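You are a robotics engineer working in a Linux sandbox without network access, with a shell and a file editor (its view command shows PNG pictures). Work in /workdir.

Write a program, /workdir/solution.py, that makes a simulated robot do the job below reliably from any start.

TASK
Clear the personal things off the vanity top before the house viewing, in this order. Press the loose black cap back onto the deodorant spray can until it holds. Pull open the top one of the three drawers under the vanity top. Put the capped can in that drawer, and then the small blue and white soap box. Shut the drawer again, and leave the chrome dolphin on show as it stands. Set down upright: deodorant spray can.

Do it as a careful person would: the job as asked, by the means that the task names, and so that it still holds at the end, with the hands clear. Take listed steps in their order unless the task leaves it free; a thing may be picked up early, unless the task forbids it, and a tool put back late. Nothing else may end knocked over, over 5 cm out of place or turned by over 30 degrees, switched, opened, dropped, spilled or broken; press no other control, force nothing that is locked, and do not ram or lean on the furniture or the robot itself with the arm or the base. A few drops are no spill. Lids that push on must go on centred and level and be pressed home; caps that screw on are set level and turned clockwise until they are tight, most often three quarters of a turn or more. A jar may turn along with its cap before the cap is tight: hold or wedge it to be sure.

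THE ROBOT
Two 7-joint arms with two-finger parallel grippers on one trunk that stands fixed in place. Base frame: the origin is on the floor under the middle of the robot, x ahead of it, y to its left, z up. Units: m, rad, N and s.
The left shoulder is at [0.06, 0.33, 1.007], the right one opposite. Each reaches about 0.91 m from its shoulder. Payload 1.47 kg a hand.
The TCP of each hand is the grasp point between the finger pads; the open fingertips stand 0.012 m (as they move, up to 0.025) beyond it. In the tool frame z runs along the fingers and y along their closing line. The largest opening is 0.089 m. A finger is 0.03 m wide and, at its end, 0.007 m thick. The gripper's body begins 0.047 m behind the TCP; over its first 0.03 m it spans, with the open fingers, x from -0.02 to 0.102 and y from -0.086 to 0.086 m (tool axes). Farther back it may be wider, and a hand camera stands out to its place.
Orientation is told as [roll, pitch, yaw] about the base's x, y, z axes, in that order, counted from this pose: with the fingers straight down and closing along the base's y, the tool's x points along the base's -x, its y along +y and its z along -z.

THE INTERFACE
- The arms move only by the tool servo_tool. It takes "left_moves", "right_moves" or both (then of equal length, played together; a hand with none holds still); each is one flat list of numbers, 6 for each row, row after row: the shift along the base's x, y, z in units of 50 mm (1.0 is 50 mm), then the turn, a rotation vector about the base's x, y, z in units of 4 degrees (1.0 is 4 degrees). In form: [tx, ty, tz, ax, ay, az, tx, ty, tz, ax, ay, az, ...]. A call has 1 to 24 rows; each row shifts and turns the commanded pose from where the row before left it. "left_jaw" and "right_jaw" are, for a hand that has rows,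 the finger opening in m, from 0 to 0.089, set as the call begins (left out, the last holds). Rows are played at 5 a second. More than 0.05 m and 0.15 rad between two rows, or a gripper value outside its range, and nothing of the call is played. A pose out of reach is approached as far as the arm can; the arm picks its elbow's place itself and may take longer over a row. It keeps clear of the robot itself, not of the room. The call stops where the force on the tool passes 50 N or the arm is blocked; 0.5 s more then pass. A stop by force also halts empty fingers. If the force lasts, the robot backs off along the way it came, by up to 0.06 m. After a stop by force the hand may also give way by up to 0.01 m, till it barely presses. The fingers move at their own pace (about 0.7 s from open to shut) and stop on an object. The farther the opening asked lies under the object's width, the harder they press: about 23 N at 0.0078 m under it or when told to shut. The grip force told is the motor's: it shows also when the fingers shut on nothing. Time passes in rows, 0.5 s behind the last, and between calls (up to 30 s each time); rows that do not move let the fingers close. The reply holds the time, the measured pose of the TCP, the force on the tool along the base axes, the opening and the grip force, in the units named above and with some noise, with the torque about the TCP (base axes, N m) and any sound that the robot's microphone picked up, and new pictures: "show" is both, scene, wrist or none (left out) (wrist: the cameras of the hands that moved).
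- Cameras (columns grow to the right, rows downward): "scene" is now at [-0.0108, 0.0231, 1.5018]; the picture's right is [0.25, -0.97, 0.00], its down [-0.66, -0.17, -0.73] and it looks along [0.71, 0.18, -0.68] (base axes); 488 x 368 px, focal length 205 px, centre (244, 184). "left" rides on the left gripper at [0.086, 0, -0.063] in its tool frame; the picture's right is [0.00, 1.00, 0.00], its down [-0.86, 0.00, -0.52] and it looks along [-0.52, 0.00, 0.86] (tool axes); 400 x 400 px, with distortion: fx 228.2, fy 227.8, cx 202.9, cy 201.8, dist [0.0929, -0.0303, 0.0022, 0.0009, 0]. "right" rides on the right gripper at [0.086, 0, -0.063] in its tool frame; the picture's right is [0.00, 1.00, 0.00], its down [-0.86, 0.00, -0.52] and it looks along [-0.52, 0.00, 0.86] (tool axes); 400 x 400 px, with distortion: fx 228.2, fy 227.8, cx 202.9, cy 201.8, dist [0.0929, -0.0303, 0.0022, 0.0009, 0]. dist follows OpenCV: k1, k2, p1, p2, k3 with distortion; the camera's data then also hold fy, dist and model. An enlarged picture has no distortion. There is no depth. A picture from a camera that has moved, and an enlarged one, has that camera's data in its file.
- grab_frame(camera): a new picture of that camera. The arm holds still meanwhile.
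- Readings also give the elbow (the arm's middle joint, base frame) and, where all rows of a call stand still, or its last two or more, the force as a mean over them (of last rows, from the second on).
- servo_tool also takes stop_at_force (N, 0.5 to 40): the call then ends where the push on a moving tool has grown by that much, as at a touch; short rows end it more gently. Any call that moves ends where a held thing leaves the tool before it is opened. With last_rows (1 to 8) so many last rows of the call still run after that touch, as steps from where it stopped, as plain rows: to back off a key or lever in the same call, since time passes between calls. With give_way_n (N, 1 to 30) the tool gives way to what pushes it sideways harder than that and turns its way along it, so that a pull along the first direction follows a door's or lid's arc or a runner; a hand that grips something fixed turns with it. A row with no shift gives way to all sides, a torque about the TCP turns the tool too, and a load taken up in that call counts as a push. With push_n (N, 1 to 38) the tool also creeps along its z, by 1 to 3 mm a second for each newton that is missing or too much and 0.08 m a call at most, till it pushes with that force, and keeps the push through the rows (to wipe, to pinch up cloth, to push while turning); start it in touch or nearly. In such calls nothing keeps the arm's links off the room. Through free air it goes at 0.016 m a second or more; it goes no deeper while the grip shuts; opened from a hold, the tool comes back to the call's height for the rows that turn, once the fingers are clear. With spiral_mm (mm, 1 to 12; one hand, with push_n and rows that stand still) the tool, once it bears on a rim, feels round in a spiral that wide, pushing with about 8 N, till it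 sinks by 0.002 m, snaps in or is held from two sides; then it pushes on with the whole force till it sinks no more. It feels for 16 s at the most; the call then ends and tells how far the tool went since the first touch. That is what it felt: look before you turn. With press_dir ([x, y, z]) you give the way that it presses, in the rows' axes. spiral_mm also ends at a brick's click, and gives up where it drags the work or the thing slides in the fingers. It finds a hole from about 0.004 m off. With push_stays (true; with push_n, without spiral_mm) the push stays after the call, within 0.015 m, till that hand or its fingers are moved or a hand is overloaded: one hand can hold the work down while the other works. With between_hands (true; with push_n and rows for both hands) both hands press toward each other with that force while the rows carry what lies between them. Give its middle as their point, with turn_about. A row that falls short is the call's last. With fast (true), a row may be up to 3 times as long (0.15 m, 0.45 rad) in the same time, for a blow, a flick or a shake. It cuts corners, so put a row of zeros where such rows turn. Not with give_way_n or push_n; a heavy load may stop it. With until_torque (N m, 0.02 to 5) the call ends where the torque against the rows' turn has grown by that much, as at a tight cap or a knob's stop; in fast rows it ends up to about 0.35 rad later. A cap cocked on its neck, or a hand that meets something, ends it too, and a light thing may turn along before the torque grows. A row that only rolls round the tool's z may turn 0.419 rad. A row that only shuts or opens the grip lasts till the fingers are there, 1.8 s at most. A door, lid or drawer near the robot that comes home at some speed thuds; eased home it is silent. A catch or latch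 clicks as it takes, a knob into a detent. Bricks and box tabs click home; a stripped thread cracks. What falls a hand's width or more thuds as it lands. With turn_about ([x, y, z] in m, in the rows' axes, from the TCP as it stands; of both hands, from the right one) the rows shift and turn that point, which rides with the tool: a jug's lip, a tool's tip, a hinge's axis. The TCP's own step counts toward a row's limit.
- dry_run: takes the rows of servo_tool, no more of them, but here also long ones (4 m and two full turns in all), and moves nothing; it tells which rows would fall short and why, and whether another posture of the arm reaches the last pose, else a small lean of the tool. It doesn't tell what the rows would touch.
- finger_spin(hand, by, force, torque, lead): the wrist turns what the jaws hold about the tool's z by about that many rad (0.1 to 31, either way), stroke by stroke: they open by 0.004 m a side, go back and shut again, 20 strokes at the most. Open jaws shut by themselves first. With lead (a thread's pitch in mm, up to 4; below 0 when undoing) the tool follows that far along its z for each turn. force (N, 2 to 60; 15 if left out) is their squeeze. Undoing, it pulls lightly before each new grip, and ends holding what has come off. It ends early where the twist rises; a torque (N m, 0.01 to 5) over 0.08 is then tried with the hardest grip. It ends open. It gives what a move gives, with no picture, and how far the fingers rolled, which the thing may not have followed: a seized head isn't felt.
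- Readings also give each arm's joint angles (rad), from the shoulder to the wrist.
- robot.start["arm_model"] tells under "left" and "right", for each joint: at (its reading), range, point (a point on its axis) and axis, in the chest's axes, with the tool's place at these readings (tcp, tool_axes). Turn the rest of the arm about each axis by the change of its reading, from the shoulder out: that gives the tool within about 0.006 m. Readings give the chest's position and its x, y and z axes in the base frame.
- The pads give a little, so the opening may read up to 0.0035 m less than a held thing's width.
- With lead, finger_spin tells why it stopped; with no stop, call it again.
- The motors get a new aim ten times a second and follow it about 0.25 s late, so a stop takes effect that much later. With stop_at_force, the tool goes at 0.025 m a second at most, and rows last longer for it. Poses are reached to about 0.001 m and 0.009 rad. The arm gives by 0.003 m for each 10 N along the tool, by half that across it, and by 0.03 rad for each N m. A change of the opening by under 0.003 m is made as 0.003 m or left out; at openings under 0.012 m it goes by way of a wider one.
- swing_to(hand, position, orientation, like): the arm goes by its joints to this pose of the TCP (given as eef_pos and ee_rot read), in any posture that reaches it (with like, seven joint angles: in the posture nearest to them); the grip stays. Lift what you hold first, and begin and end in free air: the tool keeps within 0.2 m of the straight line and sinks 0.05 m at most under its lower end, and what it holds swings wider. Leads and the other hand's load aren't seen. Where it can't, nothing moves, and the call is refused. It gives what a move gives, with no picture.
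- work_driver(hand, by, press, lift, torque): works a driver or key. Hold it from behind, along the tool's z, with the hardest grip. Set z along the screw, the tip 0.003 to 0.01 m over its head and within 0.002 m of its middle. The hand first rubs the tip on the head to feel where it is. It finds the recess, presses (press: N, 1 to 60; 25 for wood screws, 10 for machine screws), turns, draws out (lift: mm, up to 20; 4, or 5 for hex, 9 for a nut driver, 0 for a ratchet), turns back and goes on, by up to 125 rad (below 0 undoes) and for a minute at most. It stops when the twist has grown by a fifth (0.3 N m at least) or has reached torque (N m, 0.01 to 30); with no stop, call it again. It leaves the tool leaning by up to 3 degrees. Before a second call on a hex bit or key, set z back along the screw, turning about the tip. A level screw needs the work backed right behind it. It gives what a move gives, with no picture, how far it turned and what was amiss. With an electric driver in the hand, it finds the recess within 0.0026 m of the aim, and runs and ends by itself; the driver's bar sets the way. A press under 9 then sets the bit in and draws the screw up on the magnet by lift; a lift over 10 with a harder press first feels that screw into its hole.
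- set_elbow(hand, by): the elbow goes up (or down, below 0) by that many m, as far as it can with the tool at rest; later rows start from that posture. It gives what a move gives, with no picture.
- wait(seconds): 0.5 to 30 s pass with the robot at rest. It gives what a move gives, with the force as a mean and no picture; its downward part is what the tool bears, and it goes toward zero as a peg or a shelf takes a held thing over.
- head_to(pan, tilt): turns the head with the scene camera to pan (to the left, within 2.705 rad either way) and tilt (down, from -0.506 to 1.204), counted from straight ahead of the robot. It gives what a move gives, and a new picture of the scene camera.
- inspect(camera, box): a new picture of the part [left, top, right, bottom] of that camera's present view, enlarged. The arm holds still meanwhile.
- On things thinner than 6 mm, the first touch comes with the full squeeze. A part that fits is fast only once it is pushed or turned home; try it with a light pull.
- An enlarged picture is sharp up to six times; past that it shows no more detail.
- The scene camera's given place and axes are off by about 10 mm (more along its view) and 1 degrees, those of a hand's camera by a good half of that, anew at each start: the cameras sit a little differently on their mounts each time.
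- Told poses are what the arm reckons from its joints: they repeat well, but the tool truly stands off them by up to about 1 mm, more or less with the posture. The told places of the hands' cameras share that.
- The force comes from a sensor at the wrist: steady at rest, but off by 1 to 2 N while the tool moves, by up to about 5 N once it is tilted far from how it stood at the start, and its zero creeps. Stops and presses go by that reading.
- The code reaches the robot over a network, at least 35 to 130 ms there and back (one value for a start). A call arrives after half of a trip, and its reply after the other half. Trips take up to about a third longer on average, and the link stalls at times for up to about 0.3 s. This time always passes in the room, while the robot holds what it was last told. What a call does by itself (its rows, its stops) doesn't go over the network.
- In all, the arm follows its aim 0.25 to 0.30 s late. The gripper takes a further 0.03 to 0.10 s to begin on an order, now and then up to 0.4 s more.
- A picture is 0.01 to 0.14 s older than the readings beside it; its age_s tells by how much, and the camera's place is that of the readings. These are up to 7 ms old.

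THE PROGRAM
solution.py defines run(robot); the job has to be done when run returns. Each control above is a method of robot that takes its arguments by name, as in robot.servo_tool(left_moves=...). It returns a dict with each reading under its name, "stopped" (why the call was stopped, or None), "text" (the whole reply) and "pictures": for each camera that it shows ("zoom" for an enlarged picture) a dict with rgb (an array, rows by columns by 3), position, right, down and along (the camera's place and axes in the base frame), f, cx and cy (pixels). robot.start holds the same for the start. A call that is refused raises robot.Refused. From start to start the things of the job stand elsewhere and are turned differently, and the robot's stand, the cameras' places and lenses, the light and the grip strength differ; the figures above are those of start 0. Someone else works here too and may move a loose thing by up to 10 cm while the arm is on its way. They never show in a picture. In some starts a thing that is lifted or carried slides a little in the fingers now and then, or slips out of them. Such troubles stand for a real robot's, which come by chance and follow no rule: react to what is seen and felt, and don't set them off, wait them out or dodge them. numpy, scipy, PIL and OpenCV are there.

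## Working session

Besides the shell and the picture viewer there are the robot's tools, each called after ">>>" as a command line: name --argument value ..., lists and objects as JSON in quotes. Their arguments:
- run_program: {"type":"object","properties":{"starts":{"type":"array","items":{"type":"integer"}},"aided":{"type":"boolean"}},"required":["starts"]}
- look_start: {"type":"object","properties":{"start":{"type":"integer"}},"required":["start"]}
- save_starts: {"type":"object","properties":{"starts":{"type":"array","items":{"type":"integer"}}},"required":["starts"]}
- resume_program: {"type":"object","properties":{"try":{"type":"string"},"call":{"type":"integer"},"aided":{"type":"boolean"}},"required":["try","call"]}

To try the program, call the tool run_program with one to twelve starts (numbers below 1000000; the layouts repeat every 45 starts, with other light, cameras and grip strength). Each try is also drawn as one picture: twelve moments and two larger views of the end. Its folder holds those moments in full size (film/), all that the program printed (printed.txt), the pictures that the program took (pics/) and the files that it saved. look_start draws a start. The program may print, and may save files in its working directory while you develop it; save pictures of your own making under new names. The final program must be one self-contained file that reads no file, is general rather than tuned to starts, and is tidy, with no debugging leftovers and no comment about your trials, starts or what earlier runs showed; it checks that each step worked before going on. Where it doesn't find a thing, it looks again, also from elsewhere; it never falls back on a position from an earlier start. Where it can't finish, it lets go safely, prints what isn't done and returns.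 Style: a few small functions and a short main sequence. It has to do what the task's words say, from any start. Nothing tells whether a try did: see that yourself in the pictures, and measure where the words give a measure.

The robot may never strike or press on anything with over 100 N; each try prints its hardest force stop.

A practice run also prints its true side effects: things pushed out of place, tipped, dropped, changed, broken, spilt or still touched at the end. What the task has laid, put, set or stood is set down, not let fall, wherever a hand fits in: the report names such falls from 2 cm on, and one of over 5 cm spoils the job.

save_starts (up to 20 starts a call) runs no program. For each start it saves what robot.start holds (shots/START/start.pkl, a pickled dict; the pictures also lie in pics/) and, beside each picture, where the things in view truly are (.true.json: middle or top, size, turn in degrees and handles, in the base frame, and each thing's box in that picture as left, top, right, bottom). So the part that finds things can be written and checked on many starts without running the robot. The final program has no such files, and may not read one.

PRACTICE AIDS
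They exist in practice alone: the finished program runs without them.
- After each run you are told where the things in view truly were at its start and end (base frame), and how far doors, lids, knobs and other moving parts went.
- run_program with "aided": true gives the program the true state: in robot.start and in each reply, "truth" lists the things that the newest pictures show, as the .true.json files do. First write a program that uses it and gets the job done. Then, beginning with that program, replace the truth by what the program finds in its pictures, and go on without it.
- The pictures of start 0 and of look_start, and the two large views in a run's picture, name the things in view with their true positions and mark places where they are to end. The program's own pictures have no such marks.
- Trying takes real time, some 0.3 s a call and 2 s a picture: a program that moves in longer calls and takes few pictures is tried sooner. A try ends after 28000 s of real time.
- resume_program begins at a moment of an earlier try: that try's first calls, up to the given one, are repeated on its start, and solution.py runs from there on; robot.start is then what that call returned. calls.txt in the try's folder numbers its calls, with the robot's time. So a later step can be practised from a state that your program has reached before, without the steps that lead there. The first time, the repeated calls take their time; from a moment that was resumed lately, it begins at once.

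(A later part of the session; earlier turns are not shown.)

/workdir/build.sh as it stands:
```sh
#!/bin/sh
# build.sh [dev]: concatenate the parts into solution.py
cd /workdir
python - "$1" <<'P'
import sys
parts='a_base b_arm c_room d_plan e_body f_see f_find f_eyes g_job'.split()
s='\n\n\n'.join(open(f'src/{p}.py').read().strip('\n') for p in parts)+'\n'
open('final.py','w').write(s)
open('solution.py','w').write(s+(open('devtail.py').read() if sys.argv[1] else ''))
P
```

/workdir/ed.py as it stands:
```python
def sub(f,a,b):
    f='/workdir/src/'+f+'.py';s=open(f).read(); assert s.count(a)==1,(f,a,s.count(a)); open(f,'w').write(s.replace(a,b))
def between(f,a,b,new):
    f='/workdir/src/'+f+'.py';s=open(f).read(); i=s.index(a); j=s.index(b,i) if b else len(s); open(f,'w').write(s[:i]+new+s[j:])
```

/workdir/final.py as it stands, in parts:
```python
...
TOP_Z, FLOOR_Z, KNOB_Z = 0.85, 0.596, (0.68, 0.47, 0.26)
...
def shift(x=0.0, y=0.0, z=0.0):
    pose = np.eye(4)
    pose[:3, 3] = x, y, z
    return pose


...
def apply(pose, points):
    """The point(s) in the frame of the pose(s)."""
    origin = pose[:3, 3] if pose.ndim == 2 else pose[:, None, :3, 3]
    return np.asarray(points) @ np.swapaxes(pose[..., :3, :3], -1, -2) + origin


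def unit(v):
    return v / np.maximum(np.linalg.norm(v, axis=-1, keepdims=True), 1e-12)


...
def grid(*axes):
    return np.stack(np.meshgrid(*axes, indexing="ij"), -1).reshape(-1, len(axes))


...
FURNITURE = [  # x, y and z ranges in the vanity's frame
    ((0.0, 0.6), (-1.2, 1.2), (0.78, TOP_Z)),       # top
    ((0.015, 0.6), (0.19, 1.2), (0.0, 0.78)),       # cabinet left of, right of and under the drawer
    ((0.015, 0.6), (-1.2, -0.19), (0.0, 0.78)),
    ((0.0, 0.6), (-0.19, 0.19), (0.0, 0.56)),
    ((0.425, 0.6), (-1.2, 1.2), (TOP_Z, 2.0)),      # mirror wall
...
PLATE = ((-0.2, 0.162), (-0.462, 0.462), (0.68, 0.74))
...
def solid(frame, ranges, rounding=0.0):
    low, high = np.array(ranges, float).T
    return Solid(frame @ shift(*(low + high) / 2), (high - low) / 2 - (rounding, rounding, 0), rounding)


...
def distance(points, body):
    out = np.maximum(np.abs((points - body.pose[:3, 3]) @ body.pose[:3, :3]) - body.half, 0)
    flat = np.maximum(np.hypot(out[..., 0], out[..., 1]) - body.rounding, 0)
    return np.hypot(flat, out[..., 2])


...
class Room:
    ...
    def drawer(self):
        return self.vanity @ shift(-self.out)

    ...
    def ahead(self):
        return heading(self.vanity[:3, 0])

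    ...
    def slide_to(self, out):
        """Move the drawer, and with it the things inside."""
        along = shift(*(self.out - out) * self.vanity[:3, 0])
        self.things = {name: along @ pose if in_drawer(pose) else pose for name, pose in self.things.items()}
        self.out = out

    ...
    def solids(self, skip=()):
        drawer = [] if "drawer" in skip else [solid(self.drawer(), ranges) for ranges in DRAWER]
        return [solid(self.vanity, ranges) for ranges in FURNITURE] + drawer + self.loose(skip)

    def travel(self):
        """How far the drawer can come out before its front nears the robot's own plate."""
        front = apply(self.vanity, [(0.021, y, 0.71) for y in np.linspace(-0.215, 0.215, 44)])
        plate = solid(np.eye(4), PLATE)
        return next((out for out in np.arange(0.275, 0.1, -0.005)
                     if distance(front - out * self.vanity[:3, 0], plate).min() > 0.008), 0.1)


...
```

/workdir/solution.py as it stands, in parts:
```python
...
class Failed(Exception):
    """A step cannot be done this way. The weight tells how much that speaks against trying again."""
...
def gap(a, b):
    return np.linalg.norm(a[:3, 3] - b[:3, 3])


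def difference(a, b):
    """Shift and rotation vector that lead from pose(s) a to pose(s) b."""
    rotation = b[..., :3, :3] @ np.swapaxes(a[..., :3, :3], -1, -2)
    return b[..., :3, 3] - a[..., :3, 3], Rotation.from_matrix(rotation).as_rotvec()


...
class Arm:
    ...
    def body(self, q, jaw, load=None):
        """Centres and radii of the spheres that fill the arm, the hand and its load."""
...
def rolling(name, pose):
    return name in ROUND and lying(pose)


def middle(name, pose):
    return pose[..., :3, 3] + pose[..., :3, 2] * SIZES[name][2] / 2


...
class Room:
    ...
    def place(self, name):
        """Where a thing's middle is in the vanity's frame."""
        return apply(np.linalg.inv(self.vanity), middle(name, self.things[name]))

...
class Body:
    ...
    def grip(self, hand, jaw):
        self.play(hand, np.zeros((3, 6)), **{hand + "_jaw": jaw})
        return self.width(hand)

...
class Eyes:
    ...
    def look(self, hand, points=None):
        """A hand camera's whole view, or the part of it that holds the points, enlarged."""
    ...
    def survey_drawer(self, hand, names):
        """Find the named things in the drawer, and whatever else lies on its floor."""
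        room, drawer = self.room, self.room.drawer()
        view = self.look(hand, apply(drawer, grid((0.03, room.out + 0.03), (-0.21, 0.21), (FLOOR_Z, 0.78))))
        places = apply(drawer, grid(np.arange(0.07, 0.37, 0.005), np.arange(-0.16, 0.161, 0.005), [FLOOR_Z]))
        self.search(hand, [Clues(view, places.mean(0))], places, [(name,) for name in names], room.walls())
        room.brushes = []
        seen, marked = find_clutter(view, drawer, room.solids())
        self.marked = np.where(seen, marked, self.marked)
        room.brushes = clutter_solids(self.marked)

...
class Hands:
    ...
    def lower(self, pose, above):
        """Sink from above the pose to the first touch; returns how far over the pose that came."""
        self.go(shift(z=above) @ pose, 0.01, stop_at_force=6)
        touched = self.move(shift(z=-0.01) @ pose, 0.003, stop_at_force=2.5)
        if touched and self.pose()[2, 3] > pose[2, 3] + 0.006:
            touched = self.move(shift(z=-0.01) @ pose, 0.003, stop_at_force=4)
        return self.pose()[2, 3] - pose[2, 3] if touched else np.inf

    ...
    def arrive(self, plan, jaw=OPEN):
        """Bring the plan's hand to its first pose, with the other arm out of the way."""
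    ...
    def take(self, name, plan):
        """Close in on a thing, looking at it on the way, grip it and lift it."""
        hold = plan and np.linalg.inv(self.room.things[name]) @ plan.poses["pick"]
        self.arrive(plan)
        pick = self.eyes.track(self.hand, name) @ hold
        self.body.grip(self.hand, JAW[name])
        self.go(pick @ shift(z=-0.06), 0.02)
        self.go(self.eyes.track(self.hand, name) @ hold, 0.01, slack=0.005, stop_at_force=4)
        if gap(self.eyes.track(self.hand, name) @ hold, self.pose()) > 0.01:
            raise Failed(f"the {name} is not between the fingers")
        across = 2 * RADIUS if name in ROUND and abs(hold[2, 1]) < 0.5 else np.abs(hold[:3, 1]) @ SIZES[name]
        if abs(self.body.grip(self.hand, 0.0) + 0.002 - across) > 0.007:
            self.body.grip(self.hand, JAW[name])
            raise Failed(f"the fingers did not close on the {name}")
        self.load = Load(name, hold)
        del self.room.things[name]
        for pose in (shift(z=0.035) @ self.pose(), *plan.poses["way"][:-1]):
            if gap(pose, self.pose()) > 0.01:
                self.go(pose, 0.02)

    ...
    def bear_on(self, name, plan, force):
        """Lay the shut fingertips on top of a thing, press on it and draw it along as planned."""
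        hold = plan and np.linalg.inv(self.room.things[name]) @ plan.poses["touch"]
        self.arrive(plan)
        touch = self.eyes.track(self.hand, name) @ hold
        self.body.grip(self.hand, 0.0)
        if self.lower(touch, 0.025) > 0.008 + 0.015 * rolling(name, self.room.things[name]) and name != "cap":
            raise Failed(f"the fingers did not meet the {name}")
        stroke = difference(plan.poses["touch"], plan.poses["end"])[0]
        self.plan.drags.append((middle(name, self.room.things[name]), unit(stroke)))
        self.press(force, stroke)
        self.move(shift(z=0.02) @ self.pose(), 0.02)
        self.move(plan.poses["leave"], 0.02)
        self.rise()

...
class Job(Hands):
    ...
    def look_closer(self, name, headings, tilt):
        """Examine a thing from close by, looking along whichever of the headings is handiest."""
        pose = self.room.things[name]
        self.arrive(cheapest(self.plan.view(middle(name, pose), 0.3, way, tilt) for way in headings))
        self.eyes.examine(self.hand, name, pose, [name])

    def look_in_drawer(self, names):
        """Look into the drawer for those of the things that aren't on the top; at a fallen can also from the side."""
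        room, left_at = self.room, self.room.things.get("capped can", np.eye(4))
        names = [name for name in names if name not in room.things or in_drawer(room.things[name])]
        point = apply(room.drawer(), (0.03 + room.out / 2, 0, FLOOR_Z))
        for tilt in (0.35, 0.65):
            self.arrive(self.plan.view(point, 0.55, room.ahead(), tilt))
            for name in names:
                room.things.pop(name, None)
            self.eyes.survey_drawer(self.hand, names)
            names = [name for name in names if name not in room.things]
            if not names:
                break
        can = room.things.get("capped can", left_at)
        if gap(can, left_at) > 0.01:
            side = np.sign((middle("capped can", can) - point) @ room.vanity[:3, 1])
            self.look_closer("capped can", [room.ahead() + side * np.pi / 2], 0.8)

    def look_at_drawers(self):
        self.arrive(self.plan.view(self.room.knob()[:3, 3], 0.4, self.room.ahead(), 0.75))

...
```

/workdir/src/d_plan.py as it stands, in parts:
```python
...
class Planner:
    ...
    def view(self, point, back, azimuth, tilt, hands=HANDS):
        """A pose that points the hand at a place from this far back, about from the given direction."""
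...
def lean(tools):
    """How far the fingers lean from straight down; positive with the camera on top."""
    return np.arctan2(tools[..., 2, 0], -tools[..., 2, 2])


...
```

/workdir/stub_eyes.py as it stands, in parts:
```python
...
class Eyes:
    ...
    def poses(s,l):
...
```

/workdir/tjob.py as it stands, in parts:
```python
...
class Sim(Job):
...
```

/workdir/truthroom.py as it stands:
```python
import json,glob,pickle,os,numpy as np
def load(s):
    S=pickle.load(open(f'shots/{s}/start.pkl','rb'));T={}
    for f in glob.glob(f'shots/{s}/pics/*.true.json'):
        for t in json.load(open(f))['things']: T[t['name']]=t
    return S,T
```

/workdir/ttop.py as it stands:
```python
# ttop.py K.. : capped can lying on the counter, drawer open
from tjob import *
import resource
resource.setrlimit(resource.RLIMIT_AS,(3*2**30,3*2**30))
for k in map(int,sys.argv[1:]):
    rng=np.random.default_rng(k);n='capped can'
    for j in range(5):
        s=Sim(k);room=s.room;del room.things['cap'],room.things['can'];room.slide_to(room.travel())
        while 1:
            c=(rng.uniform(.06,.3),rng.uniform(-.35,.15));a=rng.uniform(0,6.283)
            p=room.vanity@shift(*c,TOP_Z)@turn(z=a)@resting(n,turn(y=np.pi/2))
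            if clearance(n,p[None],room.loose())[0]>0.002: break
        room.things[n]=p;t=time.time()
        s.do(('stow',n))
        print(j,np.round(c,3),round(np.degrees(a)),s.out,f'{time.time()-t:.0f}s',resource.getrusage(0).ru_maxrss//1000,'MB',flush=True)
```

```bash
cd /workdir && export OMP_NUM_THREADS=1 OPENBLAS_NUM_THREADS=1 && cat > t19.py <<'E'
from tjob import *
CAM=shift(.086,0,-.063);CAM[:3,:3]=np.transpose([[0,1,0],unit(np.array([-.86,0,-.52])),unit(np.array([-.52,0,.86]))])
def cover(s,x0,back,tilt):
    room=s.room;p=s.plan.view(apply(room.drawer(),(x0,0,FLOOR_Z)),back,room.ahead(),tilt)
    if not p: return 'NONE'
    C=p.poses['back']@CAM;pts=grid(np.arange(.06,.386,.005),(-.15,0,.15),[FLOOR_Z+.045])
    W=apply(room.drawer(),pts);loc=apply(np.linalg.inv(C),W);ok=(np.abs(loc[:,:2]/loc[:,2:])<.83).all(1)
    rays=W+np.linspace(.02,.9,70)[:,None,None]*(C[:3,3]-W)
    ok&=~np.any([distance(rays,b).min(0)<=0 for b in room.solids()[:len(FURNITURE)+5]+[solid(np.eye(4),PLATE)]],0)
    ok=ok.reshape(-1,3).all(1);xs=np.arange(.06,.386,.005)[ok]
    return f"{p.hand[0]} c{p.cost:.1f} t{lean(p.poses['back']):.2f} cam{(np.linalg.inv(room.drawer())@C)[:3,3].round(2)} x {xs.min():.3f}-{xs.max():.3f}"
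for k in map(int,sys.argv[1:]):
    s=Sim(k);s.room.slide_to(s.room.travel());o=s.room.out
    print(k,round(o,3),' | '.join(cover(s,*a) for a in((.03+o/2,.55,.35),(.03+o/2,.55,.65),(o-.03,.55,.5),(o-.03,.5,.55),(o-.03,.5,.75))))
E
python t19.py 0 1 5 8 13 14 21 22 42 44
```

```text
0 0.275 l c0.0 t0.35 cam[0.04 0.   1.2 ] x 0.060-0.340 | r c0.1 t0.65 cam[-0.14  0.    1.14] x 0.110-0.370 | l c0.0 t0.50 cam[0.03 0.   1.18] x 0.060-0.360 | r c0.0 t0.55 cam[0.02 0.   1.12] x 0.060-0.380 | r c0.0 t0.75 cam[-0.08  0.    1.07] x 0.100-0.385
1 0.275 l c0.0 t0.35 cam[0.04 0.   1.2 ] x 0.060-0.340 | r c0.1 t0.65 cam[-0.14  0.    1.14] x 0.110-0.370 | l c0.0 t0.50 cam[0.03 0.   1.18] x 0.060-0.360 | r c0.0 t0.55 cam[0.02 0.   1.12] x 0.060-0.380 | r c0.0 t0.75 cam[-0.08  0.    1.07] x 0.100-0.385
5 0.275 r c0.0 t0.35 cam[0.04 0.   1.2 ] x 0.060-0.340 | l c0.3 t0.55 cam[-0.07  0.05  1.16] x 0.085-0.330 | l c0.0 t0.50 cam[0.03 0.   1.18] x 0.060-0.360 | r c0.0 t0.55 cam[0.02 0.   1.12] x 0.060-0.380 | r c0.1 t0.65 cam[-0.03  0.    1.1 ] x 0.075-0.385
8 0.275 r c0.0 t0.35 cam[ 0.04 -0.    1.2 ] x 0.060-0.340 | l c0.3 t0.45 cam[-0.02  0.    1.19] x 0.065-0.345 | l c0.0 t0.50 cam[0.03 0.   1.18] x 0.060-0.360 | l c0.0 t0.55 cam[0.02 0.   1.12] x 0.060-0.380 | l c0.2 t0.65 cam[-0.03  0.    1.1 ] x 0.075-0.385
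13 0.275 r c0.0 t0.35 cam[ 0.04 -0.    1.2 ] x 0.060-0.340 | l c0.3 t0.45 cam[-0.02  0.    1.19] x 0.065-0.345 | l c0.0 t0.50 cam[0.03 0.   1.18] x 0.060-0.360 | l c0.0 t0.55 cam[0.02 0.   1.12] x 0.060-0.380 | l c0.2 t0.65 cam[-0.03  0.    1.1 ] x 0.075-0.385
14 0.205 l c0.0 t0.35 cam[0.  0.  1.2] x 0.065-0.270 | l c0.1 t0.55 cam[-0.11  0.    1.16] x 0.100-0.320 | l c0.0 t0.50 cam[-0.04  0.    1.18] x 0.070-0.290 | l c0.0 t0.55 cam[-0.05  0.    1.12] x 0.080-0.310 | r c0.1 t0.75 cam[-0.15  0.    1.07] x 0.135-0.380
21 0.275 l c0.0 t0.35 cam[0.04 0.   1.2 ] x 0.060-0.340 | r c0.1 t0.55 cam[-0.08  0.    1.16] x 0.085-0.355 | l c0.0 t0.50 cam[0.03 0.   1.18] x 0.060-0.360 | r c0.0 t0.55 cam[0.02 0.   1.12] x 0.060-0.380 | r c0.1 t0.75 cam[-0.08  0.    1.07] x 0.100-0.385
22 0.275 r c0.0 t0.35 cam[0.04 0.   1.2 ] x 0.060-0.340 | l c0.3 t0.55 cam[-0.07  0.05  1.16] x 0.085-0.330 | l c0.0 t0.50 cam[0.03 0.   1.18] x 0.060-0.360 | r c0.0 t0.55 cam[0.02 0.   1.12] x 0.060-0.380 | r c0.1 t0.65 cam[-0.03  0.    1.1 ] x 0.075-0.385
42 0.275 r c0.0 t0.35 cam[0.04 0.   1.2 ] x 0.060-0.340 | l c0.4 t0.45 cam[-0.02  0.    1.19] x 0.065-0.345 | l c0.0 t0.50 cam[ 0.03 -0.    1.18] x 0.060-0.360 | l c0.0 t0.55 cam[0.02 0.   1.12] x 0.060-0.380 | l c0.2 t0.65 cam[-0.03  0.    1.1 ] x 0.075-0.385
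44 0.255 l c0.0 t0.35 cam[ 0.03 -0.    1.2 ] x 0.060-0.330 | l c0.1 t0.65 cam[-0.15  0.    1.14] x 0.115-0.360 | l c0.0 t0.50 cam[0.01 0.   1.18] x 0.065-0.340 | l c0.0 t0.55 cam[0.   0.   1.12] x 0.065-0.360 | l c0.1 t0.75 cam[-0.1   0.    1.07] x 0.110-0.385
```

```bash
cd /workdir && export OMP_NUM_THREADS=1 OPENBLAS_NUM_THREADS=1 && python - <<'E'
from ed import *
between('g_job','        point = apply(room.drawer(), (0.03 + room.out / 2','    def look_at_drawers','''        for tilt in (0.55, 0.8):
            self.arrive(self.plan.view(apply(room.vanity, (-0.03, 0, FLOOR_Z)), 0.5, room.ahead(), tilt))
            for name in names:
                room.things.pop(name, None)
            self.eyes.survey_drawer(self.hand, names)
            names = [name for name in names if name not in room.things]
            if not names:
                break
        if gap(room.things.get("capped can", left_at), left_at) > 0.01:
            x, y, _ = room.place("capped can")
            self.look_closer("capped can", [room.ahead() + np.arctan2(y + np.copysign(0.1, y), x + room.out - 0.05)], 0.8)

''')
sub('f_eyes','''        room, drawer = self.room, self.room.drawer()
        view = self.look(hand, apply(drawer, grid((0.03, room.out + 0.03), (-0.21, 0.21), (FLOOR_Z, 0.78))))
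''','''        room, drawer, view = self.room, self.room.drawer(), self.look(hand)
''')
sub('g_job','''        self.body.grip(self.hand, 0.0)
        if self.lower(touch, 0.025) > 0.008 + 0.015 * rolling(name, self.room.things[name]) and name != "cap":
            raise Failed(f"the fingers did not meet the {name}")
        stroke = difference(plan.poses["touch"], plan.poses["end"])[0]
        self.plan.drags.append((middle(name, self.room.things[name]), unit(stroke)))
''','''        stroke = difference(plan.poses["touch"], plan.poses["end"])[0]
        self.plan.drags.append((middle(name, self.room.things[name]), unit(stroke)))
        self.body.grip(self.hand, 0.0)
        if self.lower(touch, 0.025) > 0.008 + 0.015 * rolling(name, self.room.things[name]) and name != "cap":
            raise Failed(f"the fingers did not meet the {name}")
''')
E
./build.sh dev; cat resume_tail.py >> solution.py; sed 's/SEED/2/; s/COUNT/5/' x3.py >> solution.py; python -c "import ast;ast.parse(open('solution.py').read())"
```

```text
(no output)
```

>>> run_program --starts '[5,9]' --aided true

```text
start 5: the program ran to its end; ended at 2451 s after 1012 calls; force stops 0; side effects: deodorant/cap was dropped, not set down; deodorant was dropped, not set down; picture: runs/034_start5/film.png
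truly, at the start (base frame, m): deodorant can middle [0.631, -0.075, 0.927], turned -88.0 degrees; vanity top drawer middle [0.693, 0.01, 0.638], slid to 0.0 (shut 0.0, open 0.293); soap box middle [0.644, 0.142, 0.867], turned 110.0 degrees
truly, at the end (base frame, m): deodorant can middle [0.652, -0.168, 0.927], turned -57.0 degrees; vanity top drawer middle [0.419, 0.01, 0.638], slid to 0.2745 (shut 0.0, open 0.293); vanity top drawer top [0.479, 0.01, 0.596], turned -90.0 degrees; soap box middle [0.649, 0.146, 0.867], turned 116.0 degrees; lid middle [0.652, -0.168, 0.994], turned -134.0 degrees; chrome dolphin middle [0.771, -0.285, 0.918], turned 180.0 degrees
truly, parts that move: vanity top drawer slides from 0 (shut) to 293 (open) mm: 0 at the start, 0 to 274.9 on the way, 274.5 at the end; vanity middle drawer slides from 0 (shut) to 293 (open) mm: 0 at the start, 0 to 0 on the way, 0 at the end; side basin right door turns from 0 (shut) to 100 (open) degrees: 0 at the start, 0 to 0 on the way, 0 at the end; side basin cold tap turns from 0 (shut) to 90 (open) degrees: 0 at the start, 0 to 0 on the way, 0 at the end; side basin hot tap turns from 0 (shut) to 90 (open) degrees: 0 at the start, 0 to 0 on the way, 0 at the end

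drop 0 u 0.70 299 #30 can [0.292 0.132 0.62 ] tilt 90 head 1 [ 0.203 -0.044]/-2
   bear_on [-0.06 -0.02] 381 #34 can [0.234 0.111 0.62 ] tilt 90 head 3 [ 0.203 -0.044]/-2 [ 0.292 -0.128]/-6
   bear_on [-0.04 -0.03] 472 #38 can [0.195 0.089 0.62 ] tilt 90 head 5 [ 0.203 -0.044]/-2 [ 0.292 -0.128]/-6
   bring top   bring in DONE can [ 0.121 -0.105  0.673] tilt 0 head 0    bring top
drop 1 u 1.48 790 #66 can [0.301 0.097 0.62 ] tilt 90 head -2 [ 0.203 -0.044]/-2 [ 0.292 -0.128]/-6
   bear_on [-0.08 -0.02] 879 #70 can [0.223 0.081 0.62 ] tilt 90 head -1 [ 0.203 -0.044]/-2 [ 0.292 -0.128]/-6
   bear_on [-0.04 -0.02] 970 #74 can [0.187 0.069 0.62 ] tilt 90 head 0 [ 0.202 -0.044]/-2 [ 0.291 -0.128]/-6
   bring top   bring in DONE can [ 0.121 -0.106  0.673] tilt 0 head 0    bring top
drop 2 u 0.52 1294 #102 can [ 0.076 -0.083  0.62 ] tilt 90 head -92 [ 0.199 -0.072]/-14 [ 0.291 -0.128]/-6
   bear_on [0.   0.08] 1374 #106 can [ 0.078 -0.008  0.62 ] tilt 90 head -92 [ 0.199 -0.072]/-14
   bear_on [0.01 0.08] 1458 #110 can [0.094 0.068 0.62 ] tilt 90 head -92 [ 0.199 -0.072]/-14
   bear_on [0.02 0.02] 1541 #114 can [0.106 0.086 0.62 ] tilt 90 head -90 [ 0.199 -0.072]/-14
   bring in DONE can [ 0.12  -0.132  0.673] tilt 0 head 0    bring top
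drop 3 u 0.43 1775 #133 can [0.148 0.041 0.62 ] tilt 90 head -180 [ 0.199 -0.072]/-14 [ 0.291 -0.128]/-6
   bring top   bring in DONE can [ 0.099 -0.104  0.673] tilt 0 head 0    bring top
drop 4 u 0.99 2127 #161 can [0.292 0.028 0.62 ] tilt 90 head -20 [ 0.199 -0.072]/-14 [ 0.291 -0.128]/-6
   bear_on [-0.08  0.03] 2226 #165 can [0.22  0.058 0.62 ] tilt 90 head -19 [ 0.199 -0.072]/-14 [ 0.291 -0.128]/-6
   bring top   bring in DONE can [ 0.101 -0.104  0.673] tilt 0 head 0    bring top t 2450.9 pics 183 real 1777

start 9: the program ran to its end; ended at 1760 s after 767 calls; force stops 0; side effects: makeup brush was pushed out of place; deodorant was dropped, not set down; deodorant/cap was dropped, not set down; picture: runs/034_start9/film.png
truly, at the start (base frame, m): deodorant can middle [0.564, -0.279, 0.927], turned -17.0 degrees; vanity top drawer middle [0.693, 0.01, 0.638], slid to 0.0 (shut 0.0, open 0.293); soap box middle [0.685, 0.013, 0.867], turned 97.0 degrees
truly, at the end (base frame, m): deodorant can middle [0.654, -0.289, 0.927], turned 54.0 degrees; vanity top drawer middle [0.419, 0.01, 0.638], slid to 0.2737 (shut 0.0, open 0.293); vanity top drawer top [0.48, 0.01, 0.596], turned -90.0 degrees; soap box middle [0.685, 0.013, 0.867], turned 97.0 degrees; lid middle [0.654, -0.289, 0.994], turned -49.0 degrees; chrome dolphin middle [0.771, -0.429, 0.918], turned 180.0 degrees
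truly, parts that move: vanity top drawer slides from 0 (shut) to 293 (open) mm: 0 at the start, 0 to 273.9 on the way, 273.7 at the end; window basin hot tap turns from 0 (shut) to 90 (open) degrees: 0 at the start, 0 to 0 on the way, 0 at the end; vanity middle drawer slides from 0 (shut) to 293 (open) mm: 0 at the start, 0 to 0 on the way, 0 at the end; side basin cold tap turns from 0 (shut) to 90 (open) degrees: 0 at the start, 0 to 0 on the way, 0 at the end; side basin right door turns from 0 (shut) to 100 (open) degrees: 0 at the start, 0 to 0 on the way, 0 at the end

drop 0 u 0.40 304 #30 can [0.285 0.111 0.62 ] tilt 90 head 39 [ 0.204 -0.04 ]/-2 [ 0.291 -0.125]/-6
   bear_on [-0.06 -0.02] 389 #34 can [0.224 0.094 0.62 ] tilt 90 head 39 [ 0.204 -0.04 ]/-2 [ 0.291 -0.125]/-6
   bring top   bring in DONE can [ 0.12  -0.105  0.673] tilt 0 head 0    bring top
drop 1 u 1.56 721 #62 can [ 0.077 -0.005  0.62 ] tilt 90 head -91 [ 0.203 -0.05 ]/-2
   bear_on [0.02 0.08] 805 #66 can [0.088 0.062 0.62 ] tilt 90 head -87 [ 0.203 -0.05 ]/-2 [ 0.291 -0.125]/-6
   bear_on [0.02 0.02] 888 #70 can [0.107 0.081 0.62 ] tilt 90 head -88 [ 0.203 -0.05 ]/-2 [ 0.291 -0.125]/-6
   bring in DONE can [ 0.118 -0.112  0.673] tilt 0 head 0    bring top
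drop 2 u 0.87 1112 #89 can [0.11  0.143 0.669] tilt 42 head 149 [ 0.203 -0.05 ]/-2
   bring in DONE can [ 0.138 -0.129  0.673] tilt 0 head 0    bring top
drop 3 u 1.62 1336 #108 can [0.11  0.133 0.668] tilt 45 head 139 [ 0.203 -0.05 ]/-2
   bring in DONE can [ 0.161 -0.101  0.673] tilt 0 head 0    bring top
drop 4 u 1.20 1543 #127 can [ 0.105 -0.012  0.62 ] tilt 90 head -111 [ 0.281 -0.082]/24
   bring top   bring in DONE can [ 0.12  -0.136  0.673] tilt 0 head 0    bring top t 1760.4 pics 145 real 1281
```

```bash
cd /workdir && export OMP_NUM_THREADS=1 OPENBLAS_NUM_THREADS=1 && (timeout 570 python tjob.py $(seq 0 2 44) > p0.txt 2>&1 &  timeout 570 python tjob.py $(seq 1 2 43) > p1.txt 2>&1; wait); cat p0.txt p1.txt | sort -n | sed 's/capped can/CC/g; s/soap box/S/g; s/,0.596//g; s/,0.85//g' | cut -c1-330
```

```text
 0 | cap r c1.1 t+0.9 L0.18  rK0.28 | CC r c2.3 t+0.7 E L0.03 +0.7 IN[0.12,-0.105] | drag l c0.6 t+0.8[0.219,0.076]>[0.06,0.18] | S l c1.3 t-0.0 E L0.04 -0.0 IN[0.18,0.075] rK0.00 21s
 1 | can l c1.6 t+0.5 L0.03 +0.5 top[0.07,0.18] | cap l c4.6 t+0.9 L0.18  rK0.28 | CC l c2.0 t+0.5 E L0.03 +0.5 IN[0.12,-0.105] | S l c1.4 t+0.5 E L0.03 +0.5 IN[0.16,0.075] rK0.00 20s
 2 | cap r c1.8 t-0.3 L0.18  lK0.24 lR0.28 | CC r c2.0 t+0.5 E L0.03 +0.5 IN[0.12,-0.105] | drag l c0.6 t+0.8[0.293,0.01]>[0.06,0.18] | S l c1.3 t-0.0 E L0.04 -0.0 IN[0.2,0.075] lR0.12 rK0.00 31s
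 3 | cap r c1.3 t-0.3 L0.18  lK0.24 lR0.28 | CC r c2.0 t+0.5 E L0.03 +0.5 IN[0.12,-0.105] | drag l c0.6 t+1.1[0.325,0.02]>[0.06,-0.3] | S r c1.3 t+0.2 E L0.03 +0.2 IN[0.16,0.075] lR0.12 rK0.00 32s
 4 | cap l c0.8 t+0.7 L0.18  rK0.18 lR0.28 | CC l c2.3 t+0.5 E L0.03 +0.5 IN[0.12,-0.105] | S r c1.3 t+0.2 E L0.04 +0.2 IN[0.18,0.075] lR0.12 rK0.00 23s
 5 | cap r c1.1 t-0.3 L0.18  rK0.18 lR0.28 | CC l c2.0 t+0.5 E L0.03 +0.5 IN[0.12,-0.105] | S l c1.3 t-0.0 E L0.04 -0.0 IN[0.18,0.075] lR0.12 rK0.00 27s
 6 | cap l c1.0 t+0.9 L0.18  lK0.24 lR0.28 | CC l c2.1 t+0.7 E L0.03 +0.7 IN[0.12,-0.105] | S l c1.6 t+0.2 E L0.03 +0.2 IN[0.18,0.045] lR0.12 rK0.00 17s
 7 | cap l c1.3 t+0.7 L0.18  lK0.24 lR0.28 | CC l c2.1 t+0.7 E L0.03 +0.7 IN[0.12,-0.105] | S r c3.6 t+0.7 E L0.04 +0.7 IN[0.2,0.045] lR0.12 rK0.00 12s
 8 | cap l c2.8 t+1.1 L0.18  lK0.28 | CC r c2.6 t+0.9 E L0.03 +0.9 IN[0.14,-0.105] | S l c1.5 t+0.2 E L0.04 +0.2 IN[0.16,0.075] lK0.00 12s
 9 | cap r c2.5 t+0.2 L0.18  rK0.18 lR0.28 | CC r c2.0 t+0.5 E L0.03 +0.5 IN[0.12,-0.105] | S l c1.5 t+0.2 E L0.03 +0.2 IN[0.18,0.045] lR0.12 rK0.00 30s
10 | cap l c0.8 t+0.7 L0.18  rK0.18 lR0.28 | CC l c2.2 t+0.7 E L0.03 +0.7 IN[0.12,-0.105] | S r c1.3 t+0.2 E L0.04 +0.2 IN[0.18,0.075] lR0.12 rK0.00 34s
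11 | cap r c1.6 t+0.7 L0.18  lK0.24 lR0.28 | CC r c2.2 t+0.5 E L0.04 +0.5 IN[0.12,-0.105] | drag r c0.6 t+1.1[0.24,0.032]>[0.06,0.18] | S l c1.3 t-0.0 E L0.04 -0.0 IN[0.18,0.075] lR0.12 rK0.00 30s
12 | cap l c0.8 t+0.7 L0.18  rK0.18 lR0.28 | CC l c2.2 t+0.7 E L0.03 +0.7 IN[0.12,-0.105] | S l c1.6 t+0.5 E L0.04 +0.5 IN[0.18,0.075] lR0.12 rK0.00 15s
13 | cap r c5.3 t+1.1 L0.18  lK0.28 | CC l c2.0 t+0.5 E L0.03 +0.5 IN[0.12,-0.105] | S l c1.3 t-0.0 E L0.04 -0.0 IN[0.16,0.075] lK0.00 25s
14 | cap r c0.9 t+0.2 L0.18  rK0.20 | CC r c3.5 t+1.1 E L0.03 +1.1 IN[0.14,-0.105] | S r c1.6 t+0.2 L0.03 +0.2 top[0.06,0.06] | S r c7.5 t-0.0 E L0.07 -0.0 IN[0.14,0.075,0.626] lK-0.00 21s
15 | cap r c2.5 t+0.7 L0.18  rK0.18 lR0.28 | CC r c2.0 t+0.5 E L0.03 +0.5 IN[0.12,-0.105] | S l c1.9 t+0.5 E L0.04 +0.5 IN[0.18,0.075] lR0.12 rK0.00 24s
16 | cap l c0.9 t+0.9 L0.18  lK0.24 lR0.28 | CC l c2.4 t+0.7 E L0.03 +0.7 IN[0.12,-0.105] | S l c1.4 t+0.5 E L0.04 +0.5 IN[0.16,0.075] lR0.12 rK0.00 15s
17 | cap r c1.1 t-0.3 L0.18  rK0.18 lR0.28 | CC r c2.0 t+0.5 E L0.03 +0.5 IN[0.12,-0.105] | S l c1.8 t+0.9 L0.04 +0.9 top[0.06,-0.3] | S r c1.4 t+0.2 E L0.04 +0.2 IN[0.16,0.075] lR0.12 rK0.00 37s
18 | cap r c0.9 t+0.7 L0.18  lK0.24 lR0.28 | CC r c2.1 t+0.5 E L0.03 +0.5 IN[0.12,-0.105] | S l c1.5 t+0.5 E L0.03 +0.5 IN[0.18,0.075] lR0.12 rK0.00 17s
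19 | cap r c1.3 t-0.3 L0.18  rK0.18 lR0.28 | CC l c2.1 t+0.5 E L0.03 +0.5 IN[0.12,-0.105] | S l c1.3 t-0.0 E L0.04 -0.0 IN[0.18,0.075] lR0.12 rK0.00 38s
20 | cap l c1.0 t+0.7 L0.18  rK0.18 rR0.28 | CC l c2.0 t+0.5 E L0.04 +0.5 IN[0.12,-0.105] | S r c1.3 t-0.0 E L0.04 -0.0 IN[0.18,0.075] lR0.12 rK0.00 30s
21 | cap r c3.1 t+0.9 L0.18  lK0.24 lR0.28 | CC l c2.0 t+0.5 E L0.03 +0.5 IN[0.12,-0.105] | S l c1.9 t+0.5 E L0.04 +0.5 IN[0.16,0.075] lR0.12 rK0.00 22s
22 | cap r c1.5 t+1.1 L0.18  rK0.18 lR0.28 | CC r c3.0 t+0.9 E L0.04 +0.9 IN[0.16,-0.105] | drag r c0.6 t+1.1[0.354,0.035]>[0.06,0.18] | S l c1.3 t-0.0 E L0.03 -0.0 IN[0.2,0.075] lR0.12 rK0.00 30s
23 | cap l c0.9 t+0.7 L0.18  lK0.24 lR0.28 | CC l c2.2 t+0.7 E L0.03 +0.7 IN[0.12,-0.105] | S l c1.4 t+0.5 E L0.04 +0.5 IN[0.16,0.075] lR0.12 rK0.00 15s
24 | cap r c1.9 t-0.3 L0.18  rK0.18 lR0.28 | CC r c2.1 t+0.5 E L0.03 +0.5 IN[0.12,-0.105] | S r c1.4 t+0.2 E L0.04 +0.2 IN[0.18,0.075] lR0.12 rK0.00 28s
25 | cap r c2.2 t-0.3 L0.18  lK0.24 lR0.28 | CC l c2.0 t+0.5 E L0.03 +0.5 IN[0.12,-0.105] | drag l c0.6 t+1.0[0.306,0.059]>[0.06,-0.3] | S r c1.3 t-0.0 L0.04 -0.0 IN[0.16,0.075] lR0.12 rK0.00 37s
26 | cap r c1.6 t+0.9 L0.18  lK0.24 lR0.28 | CC l c2.0 t+0.5 E L0.03 +0.5 IN[0.12,-0.105] | drag l c0.6 t+0.8[0.306,0.113]>[0.06,0.18] | S l c1.3 t-0.0 E L0.04 -0.0 IN[0.18,0.075] lR0.12 rK0.00 34s
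27 | cap r c2.5 t+0.7 L0.18  rK0.28 | CC r c2.0 t+0.7 E L0.03 +0.7 IN[0.12,-0.105] | drag l c0.6 t+0.8[0.259,0.047]>[0.06,0.18] | S l c1.3 t-0.0 E L0.04 -0.0 IN[0.18,0.075] rK0.00 25s
28 | cap r c0.9 t+0.5 L0.18  lK0.15 | CC r c8.6 t-0.3 E L0.03 -0.3 IN[0.1,0.135] | S r c1.7 t+0.2 L0.04 +0.2 top[0.06,0.06] | S r c1.4 t+0.2 L0.03 +0.2 top[0.06,0.06] | S r c1.4 t+0.2 L0.03 +0.2 top[0.06,0.06] | S r c1.4 t+0.2 L0.03 +0.2 top[0.06,0.06] | S r c1.4 t+0.2 L0.03 +0.2 top[0.06,0.06] | S r c1.4 t+0.2 L0.03 +0.2 top[0.
29 | cap r c3.4 t+0.7 L0.18  lK0.24 lR0.28 | CC r c2.1 t+0.5 E L0.03 +0.5 IN[0.12,-0.105] | S r c1.4 t+0.2 E L0.04 +0.2 IN[0.16,0.075] lR0.12 rK0.00 29s
30 | cap r c1.0 t+0.9 L0.18  lK0.14 rR0.28 | CC r c2.0 t+0.5 E L0.03 +0.5 IN[0.12,-0.105] | S r c2.7 t+0.7 E L0.04 +0.7 IN[0.2,0.045] rR0.12 rK-0.00 19s
31 | cap r c1.1 t-0.3 L0.18  rK0.18 lR0.28 | CC l c2.0 t+0.5 E L0.03 +0.5 IN[0.12,-0.105] | S l c2.0 t+0.9 L0.04 +0.9 top[0.06,-0.3] | S r c1.4 t+0.2 E L0.03 +0.2 IN[0.18,0.075] lR0.12 rK0.00 34s
32 | cap l c2.3 t+0.7 L0.18  rK0.18 lR0.28 | CC l c2.0 t+0.5 E L0.04 +0.5 IN[0.12,-0.105] | S r c1.4 t+0.2 E L0.03 +0.2 IN[0.18,0.075] lR0.12 rK0.00 27s
33 | cap r c3.4 t+1.1 L0.18  lK0.24 lR0.28 | CC l c2.0 t+0.5 E L0.03 +0.5 IN[0.12,-0.105] | S r c1.8 t+0.9 L0.04 +0.9 top[0.06,0.18] | S l c1.3 t-0.0 E L0.03 -0.0 IN[0.18,0.075] lR0.12 rK0.00 36s
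34 | cap r c2.5 t+0.9 L0.18  rK0.28 | CC r c2.2 t+0.7 E L0.03 +0.7 IN[0.12,-0.105] | S r c3.1 t+1.1 L0.04 +1.1 top[0.06,0.18] | S l c1.3 t-0.0 E L0.03 -0.0 IN[0.18,0.075] rK0.00 22s
35 | cap r c1.7 t+0.9 L0.18  lK0.24 lR0.28 | CC l c2.0 t+0.5 E L0.03 +0.5 IN[0.12,-0.105] | drag r c0.6 t+0.8[0.24,0.02]>[0.06,-0.3] | S r c1.4 t+0.2 E L0.04 +0.2 IN[0.16,0.075] lR0.12 rK0.00 34s
36 | cap r c1.1 t+0.7 L0.18  lK0.24 lR0.28 | CC l c2.0 t+0.5 E L0.04 +0.5 IN[0.12,-0.105] | S l c1.3 t-0.0 E L0.04 -0.0 IN[0.18,0.075] lR0.12 rK0.00 24s
37 | cap r c1.6 t+0.9 L0.18  rK0.28 | CC r c2.1 t+0.7 E L0.03 +0.7 IN[0.12,-0.105] | S r c2.3 t+1.1 L0.04 +1.1 top[0.06,0.18] | S l c1.3 t-0.0 E L0.04 -0.0 IN[0.2,0.075] rK0.00 25s
38 | cap r c3.2 t+0.7 L0.18  lK0.24 lR0.28 | CC r c2.1 t+0.5 E L0.03 +0.5 IN[0.12,-0.105] | S l c1.3 t-0.0 E L0.04 -0.0 IN[0.18,0.075] lR0.12 rK0.00 41s
39 | cap r c0.9 t+0.7 L0.18  rK0.18 lR0.28 | CC r c2.1 t+0.5 E L0.03 +0.5 IN[0.12,-0.105] | S l c1.4 t-0.0 E L0.04 -0.0 IN[0.16,0.075] lR0.12 rK0.00 20s
40 | cap r c3.6 t+0.7 L0.18  rK0.28 | CC r c2.0 t+0.5 E L0.03 +0.5 IN[0.12,-0.105] | drag r c0.6 t+1.0[0.216,0.082]>[0.06,-0.3] | S r c1.5 t+0.2 E L0.03 +0.2 IN[0.16,0.075] rK0.00 29s
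```

```bash
cd /workdir && ./build.sh dev && python -c "import ast;ast.parse(open('solution.py').read())"
```

```text
(no output)
```

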